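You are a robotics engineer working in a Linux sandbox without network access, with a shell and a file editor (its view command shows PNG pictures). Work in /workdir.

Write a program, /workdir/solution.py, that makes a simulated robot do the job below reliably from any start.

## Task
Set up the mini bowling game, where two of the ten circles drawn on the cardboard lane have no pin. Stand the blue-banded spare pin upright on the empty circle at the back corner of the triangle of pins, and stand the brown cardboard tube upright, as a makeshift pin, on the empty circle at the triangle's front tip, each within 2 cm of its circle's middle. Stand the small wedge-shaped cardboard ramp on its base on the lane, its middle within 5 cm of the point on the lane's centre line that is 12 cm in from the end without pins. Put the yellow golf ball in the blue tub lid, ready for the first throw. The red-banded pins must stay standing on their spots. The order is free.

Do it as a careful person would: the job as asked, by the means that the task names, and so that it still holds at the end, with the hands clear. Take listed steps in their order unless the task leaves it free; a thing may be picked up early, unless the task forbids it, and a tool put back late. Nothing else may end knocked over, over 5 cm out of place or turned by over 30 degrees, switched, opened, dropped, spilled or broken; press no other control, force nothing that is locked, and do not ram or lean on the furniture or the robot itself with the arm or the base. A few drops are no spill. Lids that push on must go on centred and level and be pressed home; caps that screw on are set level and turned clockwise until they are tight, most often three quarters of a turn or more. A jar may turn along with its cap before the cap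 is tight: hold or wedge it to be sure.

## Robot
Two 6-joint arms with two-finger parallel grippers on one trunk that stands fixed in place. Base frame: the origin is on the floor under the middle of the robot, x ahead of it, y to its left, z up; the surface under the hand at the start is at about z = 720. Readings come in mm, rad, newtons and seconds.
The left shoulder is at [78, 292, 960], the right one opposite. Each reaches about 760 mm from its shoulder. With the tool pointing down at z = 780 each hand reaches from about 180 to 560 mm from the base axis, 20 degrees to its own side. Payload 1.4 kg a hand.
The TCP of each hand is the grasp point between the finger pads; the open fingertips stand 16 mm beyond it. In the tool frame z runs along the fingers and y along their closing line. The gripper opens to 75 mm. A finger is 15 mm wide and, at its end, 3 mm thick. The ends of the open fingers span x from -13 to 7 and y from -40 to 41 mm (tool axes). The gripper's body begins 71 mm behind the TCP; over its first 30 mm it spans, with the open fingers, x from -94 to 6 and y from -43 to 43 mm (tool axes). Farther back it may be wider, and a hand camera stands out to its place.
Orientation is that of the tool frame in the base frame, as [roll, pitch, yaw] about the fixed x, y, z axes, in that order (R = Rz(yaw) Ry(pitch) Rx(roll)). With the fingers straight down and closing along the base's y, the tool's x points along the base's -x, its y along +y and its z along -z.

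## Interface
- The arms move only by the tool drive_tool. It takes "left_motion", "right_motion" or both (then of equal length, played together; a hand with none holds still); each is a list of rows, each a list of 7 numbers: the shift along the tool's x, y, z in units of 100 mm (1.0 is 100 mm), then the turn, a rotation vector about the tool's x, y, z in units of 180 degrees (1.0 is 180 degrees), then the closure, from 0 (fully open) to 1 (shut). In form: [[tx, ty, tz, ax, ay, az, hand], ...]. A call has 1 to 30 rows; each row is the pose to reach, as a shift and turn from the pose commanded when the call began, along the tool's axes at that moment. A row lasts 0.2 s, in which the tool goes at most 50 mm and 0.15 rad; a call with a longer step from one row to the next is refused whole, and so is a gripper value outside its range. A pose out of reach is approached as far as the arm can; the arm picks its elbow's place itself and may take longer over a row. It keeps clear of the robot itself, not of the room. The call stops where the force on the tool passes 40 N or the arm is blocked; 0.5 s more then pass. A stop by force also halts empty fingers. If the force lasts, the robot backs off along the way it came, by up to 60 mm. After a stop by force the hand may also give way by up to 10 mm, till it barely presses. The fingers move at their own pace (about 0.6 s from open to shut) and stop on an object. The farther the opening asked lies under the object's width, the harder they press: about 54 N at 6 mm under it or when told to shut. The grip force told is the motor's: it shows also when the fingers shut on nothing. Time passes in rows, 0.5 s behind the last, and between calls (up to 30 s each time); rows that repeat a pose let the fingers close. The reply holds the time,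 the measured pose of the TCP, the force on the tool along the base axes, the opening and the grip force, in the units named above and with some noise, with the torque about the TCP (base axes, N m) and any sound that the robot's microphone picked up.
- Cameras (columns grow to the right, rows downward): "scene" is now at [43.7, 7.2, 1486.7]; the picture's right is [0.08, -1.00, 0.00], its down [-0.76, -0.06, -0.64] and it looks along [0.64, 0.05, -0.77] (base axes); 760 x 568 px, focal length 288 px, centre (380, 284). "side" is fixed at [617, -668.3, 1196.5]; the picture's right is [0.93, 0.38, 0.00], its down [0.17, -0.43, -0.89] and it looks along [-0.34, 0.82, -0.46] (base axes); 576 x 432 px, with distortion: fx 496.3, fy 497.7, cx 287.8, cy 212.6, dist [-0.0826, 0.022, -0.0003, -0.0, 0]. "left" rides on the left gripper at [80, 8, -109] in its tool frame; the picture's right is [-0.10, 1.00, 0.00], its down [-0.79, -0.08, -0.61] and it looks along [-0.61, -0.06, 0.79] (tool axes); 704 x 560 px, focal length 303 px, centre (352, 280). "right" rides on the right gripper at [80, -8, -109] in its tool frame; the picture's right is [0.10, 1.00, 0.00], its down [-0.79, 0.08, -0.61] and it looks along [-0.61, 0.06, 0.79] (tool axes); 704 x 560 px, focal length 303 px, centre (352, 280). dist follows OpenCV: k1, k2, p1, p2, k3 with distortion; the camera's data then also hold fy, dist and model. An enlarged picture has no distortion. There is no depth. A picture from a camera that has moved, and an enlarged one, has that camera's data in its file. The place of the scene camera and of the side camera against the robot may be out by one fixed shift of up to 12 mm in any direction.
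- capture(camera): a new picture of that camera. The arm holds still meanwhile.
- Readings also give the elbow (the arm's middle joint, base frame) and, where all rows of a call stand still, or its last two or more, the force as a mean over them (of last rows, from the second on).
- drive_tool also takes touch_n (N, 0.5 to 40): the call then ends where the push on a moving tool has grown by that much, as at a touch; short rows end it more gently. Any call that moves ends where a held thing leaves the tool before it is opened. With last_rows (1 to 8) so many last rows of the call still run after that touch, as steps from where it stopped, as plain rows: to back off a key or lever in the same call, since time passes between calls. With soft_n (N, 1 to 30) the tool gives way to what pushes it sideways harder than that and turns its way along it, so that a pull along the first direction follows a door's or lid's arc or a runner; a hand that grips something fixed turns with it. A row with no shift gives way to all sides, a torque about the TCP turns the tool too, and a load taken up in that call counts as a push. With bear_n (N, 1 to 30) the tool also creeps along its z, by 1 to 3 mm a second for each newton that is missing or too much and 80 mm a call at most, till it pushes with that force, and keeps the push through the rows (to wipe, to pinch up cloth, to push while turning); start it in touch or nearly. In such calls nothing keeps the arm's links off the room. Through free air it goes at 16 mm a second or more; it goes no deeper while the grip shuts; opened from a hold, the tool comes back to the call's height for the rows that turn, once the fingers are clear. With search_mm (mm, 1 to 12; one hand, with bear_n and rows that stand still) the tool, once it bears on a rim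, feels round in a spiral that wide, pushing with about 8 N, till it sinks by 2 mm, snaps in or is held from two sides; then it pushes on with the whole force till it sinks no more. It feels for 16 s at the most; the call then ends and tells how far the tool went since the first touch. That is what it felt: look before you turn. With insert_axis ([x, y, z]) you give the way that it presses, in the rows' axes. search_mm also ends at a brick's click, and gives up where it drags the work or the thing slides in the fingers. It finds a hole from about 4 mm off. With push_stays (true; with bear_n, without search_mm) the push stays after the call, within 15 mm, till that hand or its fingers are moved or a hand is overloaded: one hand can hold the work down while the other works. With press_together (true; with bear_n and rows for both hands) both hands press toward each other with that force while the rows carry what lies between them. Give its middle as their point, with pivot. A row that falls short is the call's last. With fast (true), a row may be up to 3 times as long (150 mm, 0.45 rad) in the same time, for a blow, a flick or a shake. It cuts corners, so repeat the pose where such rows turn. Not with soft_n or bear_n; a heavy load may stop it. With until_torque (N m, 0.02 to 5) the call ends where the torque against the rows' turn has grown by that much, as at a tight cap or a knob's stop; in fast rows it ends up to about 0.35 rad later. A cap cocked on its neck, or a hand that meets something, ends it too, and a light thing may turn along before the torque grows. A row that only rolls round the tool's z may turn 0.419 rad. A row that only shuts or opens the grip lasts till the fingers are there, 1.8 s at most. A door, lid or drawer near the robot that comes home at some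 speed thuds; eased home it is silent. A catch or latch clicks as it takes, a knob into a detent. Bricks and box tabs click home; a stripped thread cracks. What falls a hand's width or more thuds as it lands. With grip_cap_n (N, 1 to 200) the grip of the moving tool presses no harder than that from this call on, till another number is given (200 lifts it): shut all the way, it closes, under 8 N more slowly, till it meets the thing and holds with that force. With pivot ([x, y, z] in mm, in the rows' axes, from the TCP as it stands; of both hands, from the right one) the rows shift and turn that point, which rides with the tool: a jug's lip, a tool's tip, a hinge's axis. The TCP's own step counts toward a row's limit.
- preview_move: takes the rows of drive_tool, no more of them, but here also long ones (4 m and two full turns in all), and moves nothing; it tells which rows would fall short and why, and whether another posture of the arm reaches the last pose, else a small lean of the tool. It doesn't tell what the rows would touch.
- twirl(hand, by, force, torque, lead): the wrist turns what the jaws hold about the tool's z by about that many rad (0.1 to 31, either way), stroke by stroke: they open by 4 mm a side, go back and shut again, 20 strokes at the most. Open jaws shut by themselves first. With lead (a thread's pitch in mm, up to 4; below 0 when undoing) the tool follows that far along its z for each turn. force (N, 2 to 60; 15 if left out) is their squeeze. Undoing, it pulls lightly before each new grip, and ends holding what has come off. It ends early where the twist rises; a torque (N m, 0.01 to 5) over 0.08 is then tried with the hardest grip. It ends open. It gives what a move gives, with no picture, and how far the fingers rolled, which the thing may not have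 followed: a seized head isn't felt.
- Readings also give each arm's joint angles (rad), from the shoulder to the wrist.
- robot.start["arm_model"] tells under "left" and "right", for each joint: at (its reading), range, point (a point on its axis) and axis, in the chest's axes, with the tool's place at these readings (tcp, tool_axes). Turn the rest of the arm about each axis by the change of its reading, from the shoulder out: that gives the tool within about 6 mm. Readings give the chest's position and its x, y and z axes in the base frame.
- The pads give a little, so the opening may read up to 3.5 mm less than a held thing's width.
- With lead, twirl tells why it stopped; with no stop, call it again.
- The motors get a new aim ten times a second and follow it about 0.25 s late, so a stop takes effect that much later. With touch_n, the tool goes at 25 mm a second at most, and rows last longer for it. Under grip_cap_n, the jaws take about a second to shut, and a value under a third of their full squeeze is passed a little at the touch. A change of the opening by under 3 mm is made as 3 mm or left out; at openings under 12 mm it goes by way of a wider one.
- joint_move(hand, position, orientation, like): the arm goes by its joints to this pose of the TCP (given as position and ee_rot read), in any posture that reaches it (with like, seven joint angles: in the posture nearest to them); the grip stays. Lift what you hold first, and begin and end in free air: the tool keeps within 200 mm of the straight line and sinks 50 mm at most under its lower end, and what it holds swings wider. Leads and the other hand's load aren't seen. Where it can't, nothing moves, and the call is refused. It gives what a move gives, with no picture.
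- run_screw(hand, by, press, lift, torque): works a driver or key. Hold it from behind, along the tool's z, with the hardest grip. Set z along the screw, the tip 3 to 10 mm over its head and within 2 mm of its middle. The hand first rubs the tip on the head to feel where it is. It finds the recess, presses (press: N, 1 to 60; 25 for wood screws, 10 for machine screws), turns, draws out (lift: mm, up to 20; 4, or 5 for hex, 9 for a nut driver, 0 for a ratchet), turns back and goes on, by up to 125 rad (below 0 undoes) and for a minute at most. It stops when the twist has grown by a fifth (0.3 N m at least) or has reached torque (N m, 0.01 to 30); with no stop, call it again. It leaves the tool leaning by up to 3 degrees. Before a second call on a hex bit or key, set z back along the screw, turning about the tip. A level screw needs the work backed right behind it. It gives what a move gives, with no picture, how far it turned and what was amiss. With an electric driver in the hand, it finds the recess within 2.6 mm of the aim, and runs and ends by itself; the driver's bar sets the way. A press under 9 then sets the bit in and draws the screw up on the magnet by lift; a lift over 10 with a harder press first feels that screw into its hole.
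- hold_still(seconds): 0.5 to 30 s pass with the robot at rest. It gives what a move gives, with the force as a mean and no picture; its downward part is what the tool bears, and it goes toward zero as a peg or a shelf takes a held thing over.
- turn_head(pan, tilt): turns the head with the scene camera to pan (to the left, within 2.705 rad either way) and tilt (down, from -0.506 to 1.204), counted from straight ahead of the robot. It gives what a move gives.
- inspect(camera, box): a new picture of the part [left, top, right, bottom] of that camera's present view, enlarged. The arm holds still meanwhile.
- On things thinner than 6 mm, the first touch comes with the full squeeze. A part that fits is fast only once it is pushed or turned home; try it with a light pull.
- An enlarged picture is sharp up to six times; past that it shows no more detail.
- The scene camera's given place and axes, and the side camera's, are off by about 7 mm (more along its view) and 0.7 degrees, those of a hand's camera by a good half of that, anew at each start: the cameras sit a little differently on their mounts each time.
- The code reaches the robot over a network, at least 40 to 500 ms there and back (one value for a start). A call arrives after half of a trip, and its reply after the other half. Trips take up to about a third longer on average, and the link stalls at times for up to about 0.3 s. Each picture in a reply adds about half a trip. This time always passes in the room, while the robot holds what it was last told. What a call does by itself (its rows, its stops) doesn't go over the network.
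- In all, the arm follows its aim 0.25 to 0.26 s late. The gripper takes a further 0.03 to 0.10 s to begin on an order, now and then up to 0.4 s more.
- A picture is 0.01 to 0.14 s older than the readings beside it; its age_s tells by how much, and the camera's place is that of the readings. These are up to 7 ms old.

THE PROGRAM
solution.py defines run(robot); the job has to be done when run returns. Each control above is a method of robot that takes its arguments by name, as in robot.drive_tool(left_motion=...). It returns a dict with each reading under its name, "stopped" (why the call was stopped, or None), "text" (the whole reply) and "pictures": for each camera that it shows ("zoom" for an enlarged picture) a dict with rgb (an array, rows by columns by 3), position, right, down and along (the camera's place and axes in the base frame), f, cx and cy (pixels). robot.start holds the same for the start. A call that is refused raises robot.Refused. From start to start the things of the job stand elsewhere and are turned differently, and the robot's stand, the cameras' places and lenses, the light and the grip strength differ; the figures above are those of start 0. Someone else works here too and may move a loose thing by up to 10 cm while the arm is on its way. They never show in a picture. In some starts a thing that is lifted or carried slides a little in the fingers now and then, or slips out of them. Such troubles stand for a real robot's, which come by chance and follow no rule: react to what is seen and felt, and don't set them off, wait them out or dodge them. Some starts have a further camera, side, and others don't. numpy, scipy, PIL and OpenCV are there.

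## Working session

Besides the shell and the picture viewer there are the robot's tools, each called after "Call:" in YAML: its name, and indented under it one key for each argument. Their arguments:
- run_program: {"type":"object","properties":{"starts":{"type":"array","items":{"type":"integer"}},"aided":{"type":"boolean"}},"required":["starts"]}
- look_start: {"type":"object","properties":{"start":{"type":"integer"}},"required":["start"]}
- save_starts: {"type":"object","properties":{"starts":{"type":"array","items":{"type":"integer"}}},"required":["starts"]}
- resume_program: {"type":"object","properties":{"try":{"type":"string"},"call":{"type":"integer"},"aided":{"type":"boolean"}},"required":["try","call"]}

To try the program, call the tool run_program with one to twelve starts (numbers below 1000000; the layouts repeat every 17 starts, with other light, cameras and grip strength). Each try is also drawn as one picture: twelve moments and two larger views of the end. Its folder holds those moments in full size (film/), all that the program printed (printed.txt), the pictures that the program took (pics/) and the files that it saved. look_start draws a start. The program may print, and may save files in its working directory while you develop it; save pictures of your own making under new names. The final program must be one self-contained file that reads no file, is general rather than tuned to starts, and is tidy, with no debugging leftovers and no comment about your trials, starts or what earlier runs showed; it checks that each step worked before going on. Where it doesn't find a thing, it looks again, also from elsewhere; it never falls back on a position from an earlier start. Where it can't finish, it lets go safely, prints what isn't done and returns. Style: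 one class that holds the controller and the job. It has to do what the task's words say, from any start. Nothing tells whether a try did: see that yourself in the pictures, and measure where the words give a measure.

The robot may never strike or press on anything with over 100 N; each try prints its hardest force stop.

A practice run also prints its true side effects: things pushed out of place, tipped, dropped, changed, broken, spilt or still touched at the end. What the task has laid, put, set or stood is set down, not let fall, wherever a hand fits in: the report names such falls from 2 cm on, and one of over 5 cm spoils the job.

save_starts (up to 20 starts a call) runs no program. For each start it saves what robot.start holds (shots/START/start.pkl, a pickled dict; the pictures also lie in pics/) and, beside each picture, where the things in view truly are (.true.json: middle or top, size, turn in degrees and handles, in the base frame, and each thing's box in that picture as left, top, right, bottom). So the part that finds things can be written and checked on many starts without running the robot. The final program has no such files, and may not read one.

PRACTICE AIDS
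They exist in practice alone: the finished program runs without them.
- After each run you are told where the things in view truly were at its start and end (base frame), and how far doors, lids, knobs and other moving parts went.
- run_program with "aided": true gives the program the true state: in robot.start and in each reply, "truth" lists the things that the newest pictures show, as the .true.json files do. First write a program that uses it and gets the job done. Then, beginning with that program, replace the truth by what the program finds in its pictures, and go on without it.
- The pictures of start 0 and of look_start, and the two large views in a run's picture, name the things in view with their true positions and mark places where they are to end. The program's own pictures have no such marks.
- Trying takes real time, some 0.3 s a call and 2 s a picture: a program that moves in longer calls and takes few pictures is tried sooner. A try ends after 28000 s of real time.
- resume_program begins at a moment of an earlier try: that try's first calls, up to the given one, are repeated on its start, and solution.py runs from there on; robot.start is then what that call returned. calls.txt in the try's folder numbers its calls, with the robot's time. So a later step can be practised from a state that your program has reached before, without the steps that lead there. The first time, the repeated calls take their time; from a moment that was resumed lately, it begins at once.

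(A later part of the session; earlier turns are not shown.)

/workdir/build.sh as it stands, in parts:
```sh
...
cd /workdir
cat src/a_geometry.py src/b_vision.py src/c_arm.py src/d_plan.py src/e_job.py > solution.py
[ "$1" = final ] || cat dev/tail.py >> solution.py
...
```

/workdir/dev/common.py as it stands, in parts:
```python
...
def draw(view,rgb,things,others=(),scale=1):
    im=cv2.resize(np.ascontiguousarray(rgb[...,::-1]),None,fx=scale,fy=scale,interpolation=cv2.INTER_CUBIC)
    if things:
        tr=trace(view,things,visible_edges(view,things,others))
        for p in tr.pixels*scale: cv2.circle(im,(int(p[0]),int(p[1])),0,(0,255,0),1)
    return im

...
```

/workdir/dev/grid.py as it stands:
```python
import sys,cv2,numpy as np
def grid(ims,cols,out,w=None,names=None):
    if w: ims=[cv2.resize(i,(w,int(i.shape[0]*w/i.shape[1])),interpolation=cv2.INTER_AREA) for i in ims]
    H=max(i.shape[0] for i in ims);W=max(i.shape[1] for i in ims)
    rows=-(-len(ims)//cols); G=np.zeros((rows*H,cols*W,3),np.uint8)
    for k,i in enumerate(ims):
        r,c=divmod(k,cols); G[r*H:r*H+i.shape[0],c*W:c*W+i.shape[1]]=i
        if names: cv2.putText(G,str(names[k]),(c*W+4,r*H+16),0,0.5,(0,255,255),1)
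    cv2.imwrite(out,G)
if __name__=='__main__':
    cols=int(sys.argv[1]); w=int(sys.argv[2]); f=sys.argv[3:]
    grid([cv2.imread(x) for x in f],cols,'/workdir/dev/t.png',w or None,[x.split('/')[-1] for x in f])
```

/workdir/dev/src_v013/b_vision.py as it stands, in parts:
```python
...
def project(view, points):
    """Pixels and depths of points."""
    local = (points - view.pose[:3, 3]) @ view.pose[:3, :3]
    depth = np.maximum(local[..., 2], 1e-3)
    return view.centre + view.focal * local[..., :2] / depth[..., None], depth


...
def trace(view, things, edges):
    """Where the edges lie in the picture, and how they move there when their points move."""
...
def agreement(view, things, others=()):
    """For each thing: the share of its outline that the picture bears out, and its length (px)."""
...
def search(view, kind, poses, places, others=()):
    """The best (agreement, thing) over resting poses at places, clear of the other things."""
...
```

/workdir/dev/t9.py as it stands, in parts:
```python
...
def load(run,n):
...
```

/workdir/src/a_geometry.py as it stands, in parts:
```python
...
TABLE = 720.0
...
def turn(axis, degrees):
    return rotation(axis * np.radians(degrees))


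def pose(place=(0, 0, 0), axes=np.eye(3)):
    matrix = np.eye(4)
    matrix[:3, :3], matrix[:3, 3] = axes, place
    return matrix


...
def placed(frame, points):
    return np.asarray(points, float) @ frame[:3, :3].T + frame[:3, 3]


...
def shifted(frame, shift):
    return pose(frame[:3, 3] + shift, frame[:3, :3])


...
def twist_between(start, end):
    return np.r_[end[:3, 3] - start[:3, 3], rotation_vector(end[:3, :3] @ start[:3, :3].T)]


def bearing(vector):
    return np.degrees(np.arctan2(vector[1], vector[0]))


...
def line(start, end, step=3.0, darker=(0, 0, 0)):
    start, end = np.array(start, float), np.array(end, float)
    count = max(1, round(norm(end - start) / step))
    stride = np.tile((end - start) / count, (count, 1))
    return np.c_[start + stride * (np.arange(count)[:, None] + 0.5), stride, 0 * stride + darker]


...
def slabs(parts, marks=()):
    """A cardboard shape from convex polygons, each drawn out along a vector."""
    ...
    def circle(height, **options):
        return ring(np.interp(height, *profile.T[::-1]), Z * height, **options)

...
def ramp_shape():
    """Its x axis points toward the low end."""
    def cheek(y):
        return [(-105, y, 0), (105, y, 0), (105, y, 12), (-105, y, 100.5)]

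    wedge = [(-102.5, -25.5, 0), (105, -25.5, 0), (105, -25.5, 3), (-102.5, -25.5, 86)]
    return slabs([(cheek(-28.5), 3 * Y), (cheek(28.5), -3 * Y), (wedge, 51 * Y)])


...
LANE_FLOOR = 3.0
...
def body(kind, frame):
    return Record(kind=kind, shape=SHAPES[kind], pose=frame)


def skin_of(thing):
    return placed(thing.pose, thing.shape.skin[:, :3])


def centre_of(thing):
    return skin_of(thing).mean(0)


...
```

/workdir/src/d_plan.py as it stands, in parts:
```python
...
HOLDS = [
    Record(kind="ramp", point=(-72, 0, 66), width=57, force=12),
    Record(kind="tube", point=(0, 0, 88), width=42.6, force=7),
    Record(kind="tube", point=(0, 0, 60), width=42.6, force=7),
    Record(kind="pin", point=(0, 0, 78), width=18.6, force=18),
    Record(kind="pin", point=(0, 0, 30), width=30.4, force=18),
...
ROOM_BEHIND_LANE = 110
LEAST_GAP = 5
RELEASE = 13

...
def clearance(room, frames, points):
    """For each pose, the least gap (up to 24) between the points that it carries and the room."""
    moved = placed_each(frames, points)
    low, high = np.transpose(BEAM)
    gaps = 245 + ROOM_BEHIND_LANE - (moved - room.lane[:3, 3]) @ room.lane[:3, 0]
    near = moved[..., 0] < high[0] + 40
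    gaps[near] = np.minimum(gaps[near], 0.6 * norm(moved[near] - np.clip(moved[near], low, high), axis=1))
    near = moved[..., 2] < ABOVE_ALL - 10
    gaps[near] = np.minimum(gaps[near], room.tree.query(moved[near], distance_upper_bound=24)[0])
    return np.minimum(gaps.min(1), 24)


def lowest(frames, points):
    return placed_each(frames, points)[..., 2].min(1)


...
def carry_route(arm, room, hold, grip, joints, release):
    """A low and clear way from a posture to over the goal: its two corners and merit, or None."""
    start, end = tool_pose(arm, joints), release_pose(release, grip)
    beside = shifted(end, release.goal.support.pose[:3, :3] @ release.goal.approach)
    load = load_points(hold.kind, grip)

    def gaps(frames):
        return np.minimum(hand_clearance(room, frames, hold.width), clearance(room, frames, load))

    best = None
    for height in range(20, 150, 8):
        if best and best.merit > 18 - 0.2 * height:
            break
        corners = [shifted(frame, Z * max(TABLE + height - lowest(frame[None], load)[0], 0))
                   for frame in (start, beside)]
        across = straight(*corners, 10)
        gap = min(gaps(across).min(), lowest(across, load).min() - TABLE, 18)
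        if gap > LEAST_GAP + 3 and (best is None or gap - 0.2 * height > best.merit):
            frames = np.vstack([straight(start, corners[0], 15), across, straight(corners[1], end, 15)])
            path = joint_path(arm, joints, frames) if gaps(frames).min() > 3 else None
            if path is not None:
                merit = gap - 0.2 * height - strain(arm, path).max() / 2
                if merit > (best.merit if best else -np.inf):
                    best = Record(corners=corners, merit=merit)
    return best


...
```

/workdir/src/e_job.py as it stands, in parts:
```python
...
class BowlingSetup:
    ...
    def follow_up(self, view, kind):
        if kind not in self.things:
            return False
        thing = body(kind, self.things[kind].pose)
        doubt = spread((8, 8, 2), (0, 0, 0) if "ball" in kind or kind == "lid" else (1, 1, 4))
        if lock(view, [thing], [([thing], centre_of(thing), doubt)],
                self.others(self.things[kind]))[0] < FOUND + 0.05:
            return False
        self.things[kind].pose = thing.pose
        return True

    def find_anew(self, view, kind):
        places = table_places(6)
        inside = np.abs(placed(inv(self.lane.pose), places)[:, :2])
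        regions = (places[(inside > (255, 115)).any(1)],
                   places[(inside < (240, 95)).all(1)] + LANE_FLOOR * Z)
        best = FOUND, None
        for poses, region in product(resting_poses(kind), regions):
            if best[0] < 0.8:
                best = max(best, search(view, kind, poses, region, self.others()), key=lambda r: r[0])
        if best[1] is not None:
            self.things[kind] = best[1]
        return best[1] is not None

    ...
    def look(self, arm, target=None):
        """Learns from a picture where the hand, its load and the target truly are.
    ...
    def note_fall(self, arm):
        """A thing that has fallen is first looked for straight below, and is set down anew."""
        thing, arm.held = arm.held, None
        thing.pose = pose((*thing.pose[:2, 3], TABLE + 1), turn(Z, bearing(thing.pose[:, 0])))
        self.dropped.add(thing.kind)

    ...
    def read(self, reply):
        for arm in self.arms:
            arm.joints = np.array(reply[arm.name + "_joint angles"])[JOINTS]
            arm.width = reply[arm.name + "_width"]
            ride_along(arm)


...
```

```bash
cd /workdir && sed -n '/^look 7 /,/^find_all 13/p' runs/015_start1/trace.txt | cut -c1-170; sed -n '/^look 21 /,/^find_all 25/p' runs/015_start1/trace.txt | cut -c1-170; python dev/grid.py 2 700 runs/015_start1/o010*.jpg runs/015_start1/o012*.jpg
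```

```text
look 7 left ok share 0.99 at [451.9   9.7 797.8] corr [-0.8  0.1 -0.7] [ 0.   0.1 -0. ] lane:1.00/946 ramp:0.85/551 lid:0.92/222 ball:1.00/328 | held [455.8 -67.  732.4] 
ROUTE [-125.    0.    3.] h-70 t38 merit 15.9 [597.3  68.  853.5] 4s
  follow left 5 [452.4   9.9 854.5] miss [0.5 0.2 0.6] [-0.1 -0.  -0.1] F [-0.8 -0.3 -1.8] w 56.4 t 68.4
  follow left 12 [597.6  68.4 854.5] miss [0.2 0.4 0.9] [-0.1 -0.1 -0.2] F [-7.6  1.5 -0.9] w 56.4 t 72.0
look 8 left ok share 0.99 at [594.6  66.4 857.3] corr [-2.9 -2.   2.9] [-0.1 -0.1 -0.1] lane:1.00/1349 ramp:0.84/536 lid:1.00/303 white ball:0.91/160 | held [620.7  -4.6 
  follow left 5 [599.2  65.  830.4] miss [ 1.8 -2.6  7.3] [-0.4 -0.6 -0.2] F [-0.4 -0.5  1.4] w 56.4 t 75.2
  follow left 1 [598.6  66.8 824.8] miss [ 1.2 -0.8  1.6] [-0.2 -0.3 -0. ] F [ 6.5 -2.1  2. ] w 56.4 t 76.4
look 9 left ok share 0.98 at [598.5  67.3 823.5] corr [-0.   0.4 -1.3] [0.1 0.1 0.1] lane:0.98/1501 ramp:0.87/522 lid:0.99/270 white ball:0.92/154 | held [624.8  -4.3 756
  follow left 4 [596.1  68.3 798.8] miss [-0.8 -0.6 -1.3] [-0.7  0.2  0.2] F [ 6.5 -2.3  3.5] w 56.4 t 79.4
look 10 left ok share 0.97 at [597.4  68.  801.2] corr [ 1.3 -0.3  2.4] [-0.1 -0.2  0.1] lane:0.99/1535 ramp:0.94/527 lid:0.96/257 white ball:0.75/153 | held [625.2  -6.5
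  follow left 2 [597.4  68.2 800.7] miss [ 0.7 -1.8  6.2] [-0.5 -0.3  0.2] F [ 0.2 -0.5  3.8] w 56.4 t 82.0
  follow left 1 [597.4  68.1 800.8] miss [ 0.7 -1.9  6.3] [-0.6 -0.3  0.2] F [-7.9  2.4  3.7] w 56.4 t 83.2
  follow left 1 [599.4  67.6 801.5] miss [ 2.7 -2.4  7. ] [-0.5 -0.5 -0.2] F [1.2 0.  5. ] w 56.4 t 84.3
look 11 left ok share 0.97 at [598.8  67.7 801.3] corr [-0.6  0.1 -0.2] [-0.   0.2 -0. ] lane:0.99/1534 ramp:0.91/511 lid:1.00/255 white ball:0.80/159 | held [626.2  -6.9
  follow left 4 [598.5  67.3 798.5] miss [ 1.8 -3.2 12.1] [-1.2 -0.4 -0.4] F [1.2 1.1 9.5] w 56.4 t 87.3
look 12 left ok share 0.97 at [599.2  67.5 800.7] corr [0.7 0.3 2.2] [-0.2 -0.2  0.1] lane:0.98/1528 ramp:0.93/507 lid:1.00/257 white ball:0.75/152 | held [626.2  -7.1 73
  follow left 4 [600.   66.3 800.2] miss [ 3.2 -3.9 13.5] [-1.7 -0.6 -0.7] F [1.8 0.5 9. ] w 56.4 t 90.4
opening left 70 -> 70.4
  follow left 10 [590.5  76.5 864.5] miss [ -2.5   0.8 -11.1] [0.4 0.9 0. ] F [-2.2  0.3 -2.6] w 70.4 t 94.9
  follow left 23 [188.3 353.7 985.9] miss [-1.7  3.7 -4. ] [ 0.7  0.4 -0.6] F [1.6 1.2 1.2] w 70.4 t 100.5
opening left 75 -> 75.0
find_all 13 missing [] red 0.83 fallen 0 lane [623.3 121.1 720. ] y90 l0 0.93; ramp [615.4  -9.3 734.6] y-70 l0 0.92; tube [373.  159.9 720.6] y0 l0 0.98; lid [ 348.  -14
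look 21 left ok share 0.98 at [596.4  66.2 806.1] corr [-1.1 -0.7 -0.4] [ 0.   0.1 -0.1] lane:1.00/1555 ramp:0.90/550 lid:0.98/268 white ball:0.78/167 | held [621.9  -4.9
  follow left 1 [597.2  68.5 802.6] miss [-1.1  0.8  2.1] [ 0.1 -0.1 -0.2] F [-4.3  0.2  0.5] w 56.4 t 174.4
  follow left 1 [598.7  67.8 800.5] miss [ 0.3  0.1 -0. ] [-0.1 -0.1  0.1] F [-12.4   3.3   0.3] w 56.4 t 175.6
look 22 left ok share 0.97 at [599.7  66.8 802. ] corr [ 1.  -1.   1.5] [-0.1 -0.3 -0.1] lane:0.99/1543 ramp:0.92/542 lid:0.98/257 white ball:0.76/172 | held [625.3  -3.7
  follow left 2 [600.9  67.3 799.4] miss [ 2.5 -0.4  4.6] [-0.3 -0.5  0.1] F [11.5 -3.7  0.2] w 56.4 t 178.2
  follow left 1 [600.7  67.1 797.3] miss [ 2.3 -0.7  2.5] [-0.4 -0.4  0. ] F [ 0.8 -0.6  3.1] w 56.4 t 179.4
  follow left 1 [600.1  65.8 796.6] miss [ 1.8 -1.9  1.8] [-0.5 -0.2  0.2] F [ 6.6 -1.7  3.5] w 56.4 t 180.5
look 23 left ok share 0.97 at [600.4  66.8 797.3] corr [0.3 1.  0.8] [-0.1 -0.1  0. ] lane:0.99/1521 ramp:0.92/535 lid:1.00/245 white ball:0.69/154 | held [626.6  -6.3 73
  follow left 3 [600.9  65.2 795.8] miss [ 2.7 -4.1  8.8] [-1.5 -0.3 -0.2] F [ 5.4 -1.9  4.5] w 56.4 t 183.6
look 24 left ok share 0.96 at [600.7  65.5 796.5] corr [-0.2  0.3  0.7] [-0.  0.  0.] lane:0.98/1507 ramp:0.95/519 lid:1.00/240 white ball:0.72/149 | held [626.   -7.2 73
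  follow left 3 [600.8  66.1 798. ] miss [ 2.7 -3.2 11.1] [-0.6 -0.8 -0.2] F [ 5.2 -1.6  3.6] w 56.4 t 186.7
opening left 70 -> 70.4
  follow left 9 [598.1  70.6 862.7] miss [ -1.5   2.6 -13.4] [ 0.8  1.  -0.2] F [ 5.8 -1.5 -2.2] w 70.4 t 191.1
  follow left 23 [186.9 350.1 988.3] miss [-3.   0.1 -1.7] [ 0.6  0.3 -0.2] F [2.  0.2 1.4] w 70.4 t 196.6
opening left 75 -> 75.0
find_all 25 missing [] red 0.84 fallen 0 lane [623.3 121.1 720. ] y90 l0 0.93; ramp [620.9  -4.8 731.1] y-70 l0 0.92; tube [372.9 159.8 720.6] y0 l0 0.97; lid [ 347.8 -14
```

View /workdir/dev/t.png

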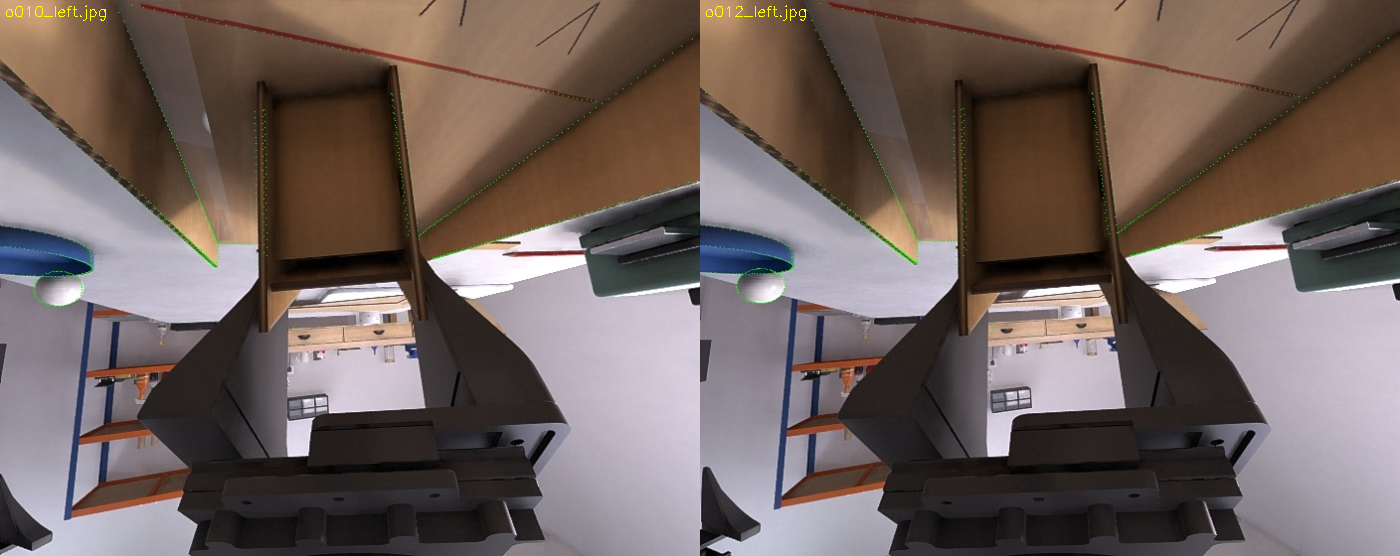

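```bash
cd /workdir && python - <<'E'
import glob,re,numpy as np
for f in sorted(glob.glob('runs/0*/trace.txt')):
    if f[5:8] not in ('008','013','014','015'): continue
    kind=None; last=None; out=[]; g0=None; tot=0
    for l in open(f):
        if l.startswith('PLAN'): kind=l.split()[1]; last=None; tot=np.zeros(3); ang=np.zeros(3)
        m=re.search(r'held \[(.*?)\] lean (\S+) dgrip \[(.*?)\] \[(.*?)\]',l)
        if m: last=float(m[1].split()[2]); tot=tot+np.array(m[3].split(),float); ang=ang+np.array(m[4].split(),float)
        if l.startswith('!!'): last=None
        if l.startswith('opening') and last is not None:
            out.append('%s %.0f s%.0f a%.0f'%(kind[0],last-723,np.linalg.norm(tot),np.linalg.norm(ang))); last=None
    print(f[5:-10].ljust(14),' | '.join(out))
E
cat dev/t9.py
```

```text
008_start18    r 0 s4 a3 | t -3 s1 a1 | t 0 s2 a3 | p 1 s2 a2 | b 5 s8 a0
008_start20    r -1 s1 a1 | t 1 s2 a1 | p 1 s1 a1 | b 1 s4 a0
008_start21    r 1 s1 a1 | t 0 s4 a1 | p 0 s4 a2 | b 1 s1 a0
008_start23    r 1 s2 a1 | t 1 s1 a0 | p 2 s1 a2 | b -0 s2 a0
008_start24    r 1 s1 a1 | t 1 s3 a2 | p 1 s0 a4 | b 4 s5 a0
008_start25    r 3 s3 a1 | t 1 s1 a3 | p 2 s1 a3 | b 4 s4 a0
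008_start26    r 4 s3 a2 | t -4 s4 a2 | t -1 s3 a0 | p 1 s2 a1 | b 0 s3 a0
008_start27    r 2 s2 a1 | t 1 s1 a2 | p 1 s1 a1 | b 0 s1 a0
008_start28    r 0 s2 a0 | t -0 s3 a0 | p 1 s1 a2 | b 1 s2 a0
008_start29    r -0 s2 a4 | t 1 s9 a1 | p 0 s0 a2 | b 1 s4 a0
008_start31    r 1 s1 a1 | t 1 s11 a1 | p 1 s3 a1 | b -1 s1 a0
008_start33    r 2 s4 a3
013_start101   r 2 s2 a1 | t 1 s6 a2 | p 1 s1 a0 | b 2 s3 a0
013_start215   r 0 s0 a0 | t 0 s3 a2 | p 1 s1 a2 | b -1 s0 a0
013_start333   r 5 s2 a3 | t 0 s1 a0 | p 1 s1 a1 | b -2 s2 a0
013_start34    r 0 s2 a1 | t 0 s1 a1 | p 2 s2 a1 | b -0 s3 a0
013_start36    r 1 s1 a1 | t 1 s2 a1 | p 1 s3 a1 | b 4 s5 a0
013_start39    r 4 s3 a1 | t 0 s1 a1 | p 0 s2 a1 | b 5 s6 a0
013_start4444  r -1 s2 a4 | t 2 s4 a1 | p 1 s2 a2 | b -0 s0 a0
013_start47    r 1 s0 a1 | t 1 s3 a1 | p 1 s1 a2 | b -3 s2 a0
013_start49    r 1 s1 a1 | t 0 s1 a1 | p 1 s2 a3 | b 2 s2 a0
013_start50    r 1 s4 a2 | t 1 s2 a2 | p 1 s1 a1 | b -0 s1 a0
013_start52    r 0 s1 a0 | t 1 s2 a2 | p 1 s1 a2 | b 1 s0 a0
013_start60    r 1 s2 a0 | t 0 s2 a2 | p 1 s1 a1 | b 1 s1 a0
014_start34    r 0 s1 a1 | t 1 s3 a2 | b 2 s17 a0
014_start36    r 0 s1 a0 | t -1 s14 a1 | t 1 s4 a1 | b -4 s1 a0
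014_start39    r 4 s3 a4 | t -2 s2 a0 | t 1 s2 a1 | p 0 s3 a2 | b 1 s1 a0
014_start47    r 19 s4 a3 | t 1 s4 a1 | p 1 s1 a0 | b 2 s1 a0
014_start49    r 1 s1 a1 | t 1 s1 a0 | p 0 s3 a2 | b 4 s3 a0
014_start50    r 4 s4 a1 | t 1 s1 a1 | b 1 s1 a0
014_start52    r 11 s1 a2 | r 2 s2 a1 | t 1 s3 a1 | b 2 s1 a0
014_start60    r 0 s1 a1 | t 1 s2 a1 | p 0 s3 a1 | b 2 s1 a0
015_start1     r 13 s4 a3 | r 7 s2 a4 | t 1 s8 a2 | p 12 s5 a1 | b -1 s2 a0 | p -4 s1 a1 | p 1 s1 a2
015_start11    r 2 s2 a2 | t 1 s2 a1 | p 0 s1 a2 | b -0 s1 a0
015_start13    t 1 s3 a3 | p 1 s1 a0 | b 2 s1 a0
015_start15    t -0 s1 a1 | p 11 s1 a2 | p -4 s1 a0 | b 4 s7 a0 | p 1 s0 a2
015_start3     t 0 s2 a2 | b 1 s4 a0
015_start5     r 1 s3 a0 | t 1 s3 a1 | p 1 s5 a1 | b 4 s6 a0
015_start7     r 3 s1 a2 | t 0 s1 a0 | p -4 s0 a0 | p 1 s2 a2 | b 2 s0 a0
015_start9     t 1 s5 a1 | p 0 s1 a1 | b -0 s2 a0
from common import *
import grid
def load(run,n):
    L=pickle.load(open('/workdir/runs/%s/log.pkl'%run,'rb'))
    looks=[l for k,l in L if k=='look']
    st=[l for l in looks if l['n']==n][0]
    rgb=cv2.imread(glob.glob('/workdir/runs/%s/o%03d_*.jpg'%(run,n))[0])
    name=st['arm']['name']; k=[l['n'] for l in looks if l['arm']['name']==name].index(n)
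    fs=sorted(f for f in glob.glob('/workdir/runs/%s/pics/*_%s.png'%(run,name)) if '/000_' not in f)
    rgb=cv2.imread(fs[k])[...,::-1]
    P=dict(st['picture'],rgb=rgb)
    job=BowlingSetup.__new__(BowlingSetup); job.robot=Record(capture=lambda camera:{'pictures':{camera:P}})
    T=[body(k,p) for k,p in st['things']]; job.lane=T[0]; job.red_pins=T[1:9]; job.things={t.kind:t for t in T[9:]}; job.trusted=set(LOOSE)
    arm=Record(**st['arm']); arm.held=job.things.get(st['held']); job.arms=[arm]
    if arm.held: arm.held.grip=st['grip']
    return job,arm,P,job.things.get(st['target'])
if __name__=='__main__':
  ims=[]
  for run,n in (('008_start18',20),('008_start26',26)):
    job,arm,P,_=load(run,n)
    view=job.hand_view(arm); tool=tool_pose(arm); print(np.sqrt(np.diag(tool_doubt(arm)))*[1,1,1,57,57,57])
    mv=[([view,arm.held],tool[:3,3],spread(12,3))]
    print(lock(view,job.others(arm.held),mv,[arm.held],0.75)[0]); tw=twist_between(tool,view.pose@inv(arm.mount)); print(tw[:3],np.degrees(tw[3:]), 'tool axes',np.degrees(tw[3:])@tool[:3,:3], 'joints', np.degrees(np.linalg.solve(forward(arm,arm.joints)[1],tw)))
    ims.append(draw(view,P['rgb'],job.others()))
  grid.grid(ims,2,'t.png')
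```

```bash
cd /workdir/dev && cat > t12.py <<'E'
from t9 import *
ims=[]
for run,n in (('015_start1',4),('015_start1',6),('015_start1',7),('014_start50',7)):
    job,arm,P,t=load(run,n)
    if arm.held: arm.held.hold=HOLDS[0]
    view=job.look(arm,t); r=job.things['ramp']
    im=draw(view,P['rgb'],[r],scale=2)
    for (x,z),c in (((-102.5,0),(0,0,255)),((-102.5,86),(255,0,0)),((105,3),(0,255,255)),((105,0),(255,0,255))):
        for p in project(view,placed(r.pose,line((x,-25.5,z),(x,25.5,z),5)[:,:3]))[0]*2: cv2.circle(im,(int(p[0]),int(p[1])),1,c,-1)
    ims.append(im[0:800,350:1050])
cv2.imwrite('t.png',np.vstack([np.hstack(ims[:2]),np.hstack(ims[2:])]))
E
python t12.py
```

```text
(no output)
```

View /workdir/dev/t.png

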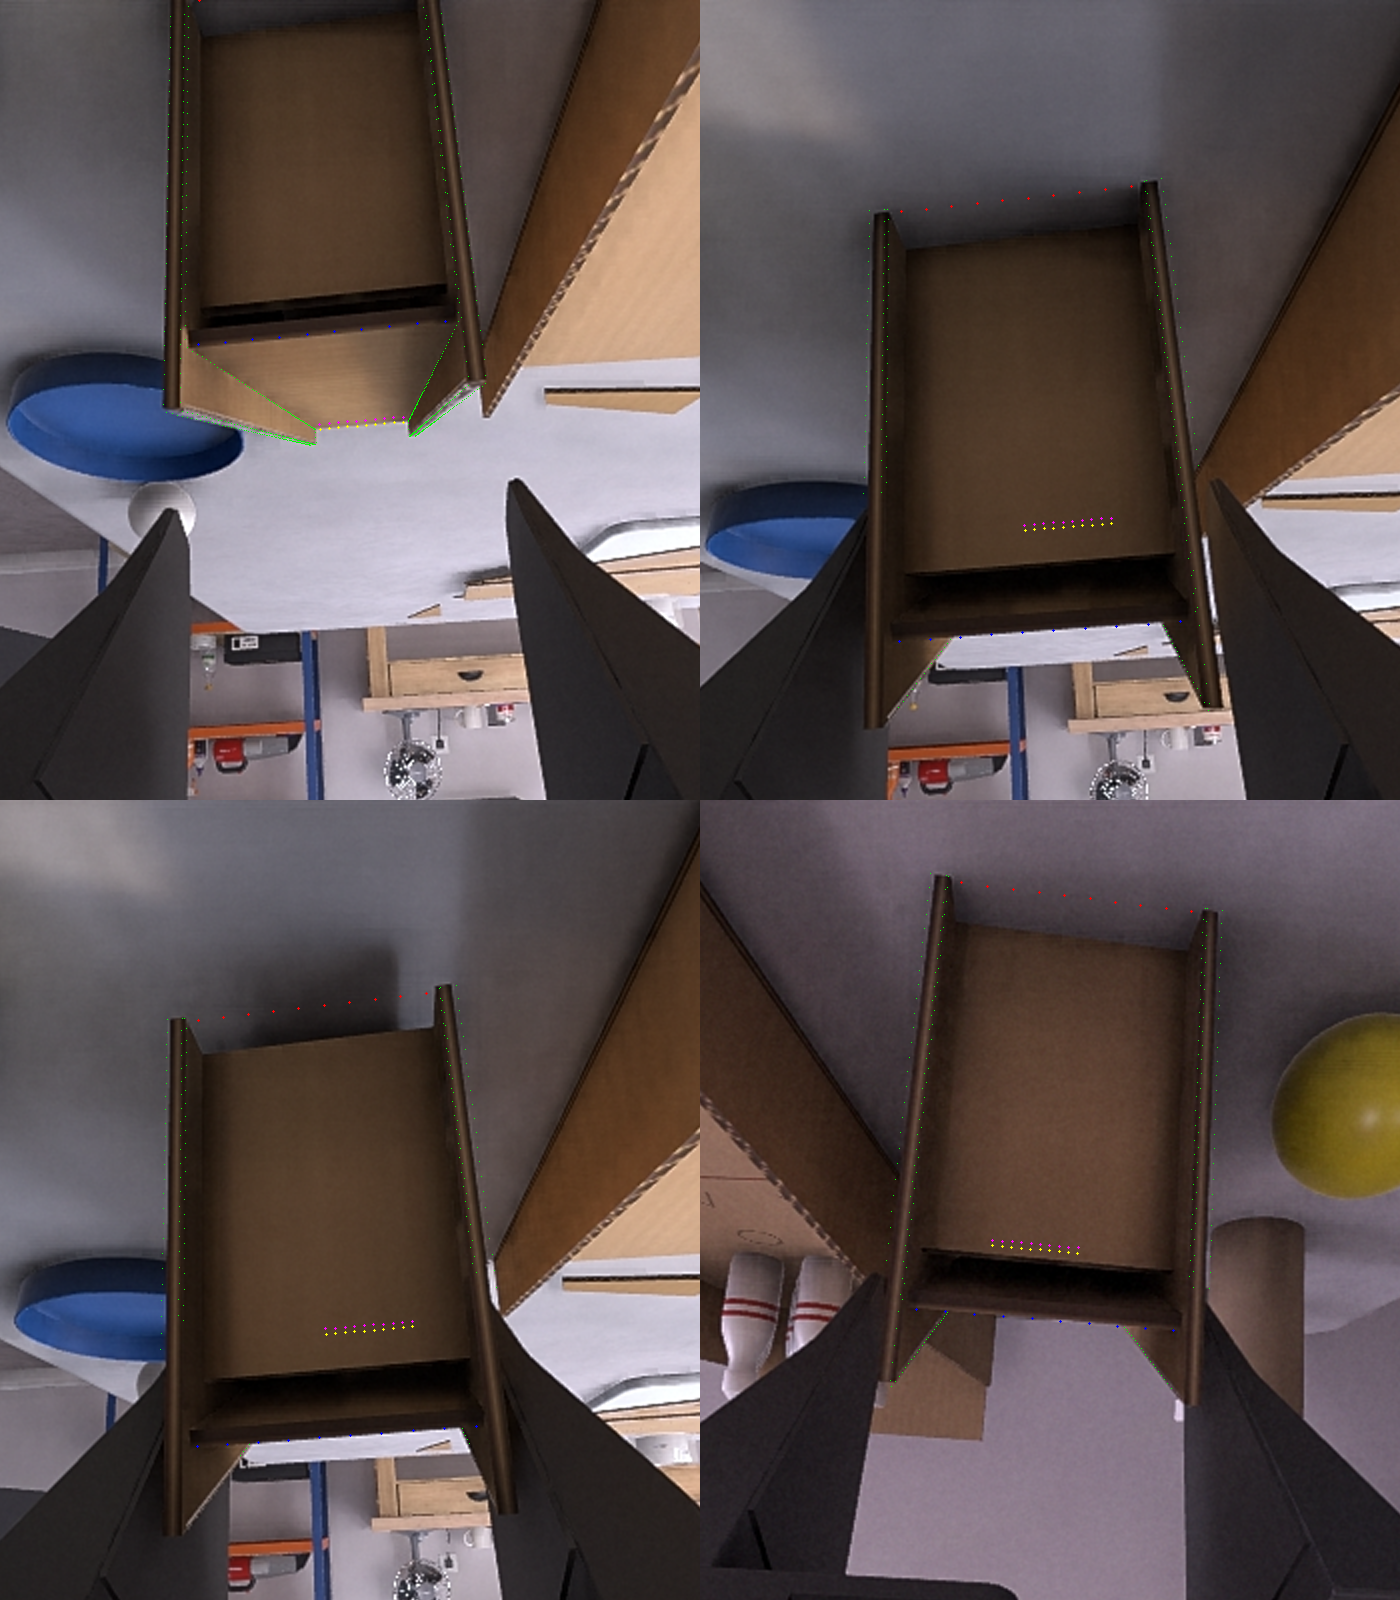

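```bash
cd /workdir/dev && cat > t13.py <<'E'
from t9 import *
for run,n,B,T in (('015_start1',6,[(277.5,125),(390,113)],[(277.5,286.5),(411,276.5)]),('014_start50',7,[(302.5,61),(419,75)],[(286,224),(411,235)]),('015_start1',4,[(276,20),(382,5.5)],[(276,153.5),(398,142)])):
    job,arm,P,t=load(run,n); view=job.look(arm,t); r=job.things['ramp']; F=inv(r.pose)@view.pose; e=F[:3,3]
    ray=lambda p:F[:3,:3]@np.r_[(np.array(p)-view.centre)/view.focal,1]
    b=[e-ray(p)*e[2]/ray(p)[2] for p in B]; by=[e+ray(p)*(np.sign(q[1])*25.5-e[1])/ray(p)[1] for p,q in zip(B,b)]
    t=[e+ray(p)*(-93-e[0])/ray(p)[0] for p in T]
    print('eye',e,'bottom',b,by,'top',t)
E
python t13.py
```

```text
eye [-200.53    8.9    99.63] bottom [array([-92.54, -25.38,   0.  ]), array([-92.6 ,  23.16,   0.  ])] [array([-92.16, -25.5 ,  -0.35]), array([-74.93,  25.5 , -16.31])] top [array([-93.  , -25.07,  72.04]), array([-93.  ,  24.2 ,  72.08])]
eye [-208.01   -4.47  108.87] bottom [array([-93.22, -25.09,   0.  ]), array([-93.28,  25.04,   0.  ])] [array([-90.92, -25.5 ,  -2.18]), array([-91.47,  25.5 ,  -1.71])] top [array([-93.  , -24.78,  71.73]), array([-93.  ,  24.58,  71.66])]
eye [-200.84    9.43  153.71] bottom [array([-94.49, -25.05,   0.  ]), array([-94.99,  24.41,   0.  ])] [array([-93.1 , -25.5 ,  -2.01]), array([-87.29,  25.5 , -11.17])] top [array([-93.  , -25.42,  70.6 ]), array([-93.  ,  25.15,  70.91])]
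```

```bash
cd /workdir && cat > dev/sub.py <<'E'
def sub(path, pairs):
    s=open('/workdir/'+path).read()
    for a,b in pairs:
        assert s.count(a)==1,(s.count(a),a)
        s=s.replace(a,b)
    open('/workdir/'+path,'w').write(s)
E
python - <<'E'
import sys; sys.path.insert(0,'dev')
from sub import sub
sub('src/a_geometry.py',[
('''    wedge = [(-102.5, -25.5, 0), (105, -25.5, 0), (105, -25.5, 3), (-102.5, -25.5, 86)]
    return slabs([(cheek(-28.5), 3 * Y), (cheek(28.5), -3 * Y), (wedge, 51 * Y)])
''','''    def across(*corners):
        return [(x, -25.5, z) for x, z in corners], 51 * Y

    lip, tip, foot, head = (-102.5, 86), (105, 3), (-93.2, 0), (-93.2, 71.7)
    deck = across(lip, tip, (105, 0), (-103.5, 83))
    back = across(foot, head, (-90.2, 71.7), (-90.2, 0))
    marks = [line((x, -25, z), (x, 25, z), 1.5) for x, z in (lip, tip, foot, head)]
    return slabs([(cheek(-28.5), 3 * Y), (cheek(28.5), -3 * Y), deck, back], marks)
'''),
])
sub('src/d_plan.py',[
('if best and best.merit > 18 - 0.2 * height:','if best and best.merit > AMPLE_GAP - 0.2 * height:'),
('lowest(across, load).min() - TABLE, 18)','lowest(across, load).min() - TABLE)'),
('LEAST_GAP = 5\n','LEAST_GAP, AMPLE_GAP = 5, 24\n'),
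('the least gap (up to 24) between the points that it carries and the room','the least gap (up to an ample one) between the points it carries and the room'),
('''    gaps[near] = np.minimum(gaps[near], 0.6 * norm(moved[near] - np.clip(moved[near], low, high), axis=1))
''','''    to_beam = norm(moved[near] - np.clip(moved[near], low, high), axis=1)
    gaps[near] = np.minimum(gaps[near], 0.6 * to_beam)
'''),
('''    gaps[near] = np.minimum(gaps[near], room.tree.query(moved[near], distance_upper_bound=24)[0])
    return np.minimum(gaps.min(1), 24)''','''    to_things = room.tree.query(moved[near], distance_upper_bound=AMPLE_GAP)[0]
    gaps[near] = np.minimum(gaps[near], to_things)
    return np.minimum(gaps.min(1), AMPLE_GAP)'''),
])
sub('src/e_job.py',[
('''        thing = body(kind, self.things[kind].pose)
        doubt =''','''        thing = body(kind, self.grounded(self.things[kind]))
        doubt ='''),
('''    def find_anew(self, view, kind):''','''    def grounded(self, thing):
        """The pose in which a thing rests on the table or the lane straight below it."""
        in_lane = (np.abs(placed(inv(self.lane.pose), centre_of(thing))[:2]) < (245, 105)).all()
        return shifted(thing.pose, Z * (TABLE + in_lane * LANE_FLOOR - skin_of(thing)[:, 2].min()))

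    def find_anew(self, view, kind):'''),
('''        thing.pose = pose((*thing.pose[:2, 3], TABLE + 1), turn(Z, bearing(thing.pose[:, 0])))
''','''        thing.pose = pose(thing.pose[:3, 3], turn(Z, bearing(thing.pose[:, 0])))
'''),
])
E
cd dev && cat > t14.py <<'E'
from t9 import *
ims=[]
for run,n in (('015_start1',7),('015_start1',8),('015_start1',10),('014_start50',10),('013_start333',10),('013_start39',12)):
    job,arm,P,t=load(run,n)
    g=arm.held.grip; view=job.look(arm,t); r=arm.held
    print(run,n,r.kind,placed(r.grip,HOLDS[0].point)-placed(g,HOLDS[0].point),np.degrees(twist_between(g,r.grip)[3:]),r.pose[:3,3],agreement(view,[r]))
    ims.append(draw(view,P['rgb'],[r],scale=1.5)[0:640,260:790])
cv2.imwrite('t.png',np.vstack([np.hstack(ims[:3]),np.hstack(ims[3:])]))
E
python t14.py
```

```text
015_start1 7 ramp [-1.51 -0.01  1.94] [-0.05  0.48 -0.08] [455.79 -66.89 730.36] (array([0.9]), array([887.51]))
015_start1 8 ramp [ 0.81 -0.2   0.38] [0.   1.1  0.07] [620.38  -4.31 789.97] (array([0.77]), array([894.8]))
015_start1 10 ramp [-1.19 -0.09  0.77] [-0.25  0.06  0.08] [625.46  -6.7  737.22] (array([0.76]), array([871.04]))
014_start50 10 ramp [0.5 0.2 4.1] [0.04 2.69 0.07] [651.99  39.78 801.88] (array([0.85]), array([811.28]))
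013_start333 10 ramp [-0.45 -0.05  2.46] [ 0.06  3.7  -0.18] [654.17  34.57 750.44] (array([0.81]), array([848.62]))
013_start39 12 ramp [0.42 0.2  2.03] [-0.12  0.4   0.05] [574.37 -20.53 732.65] (array([0.89]), array([1082.45]))
```

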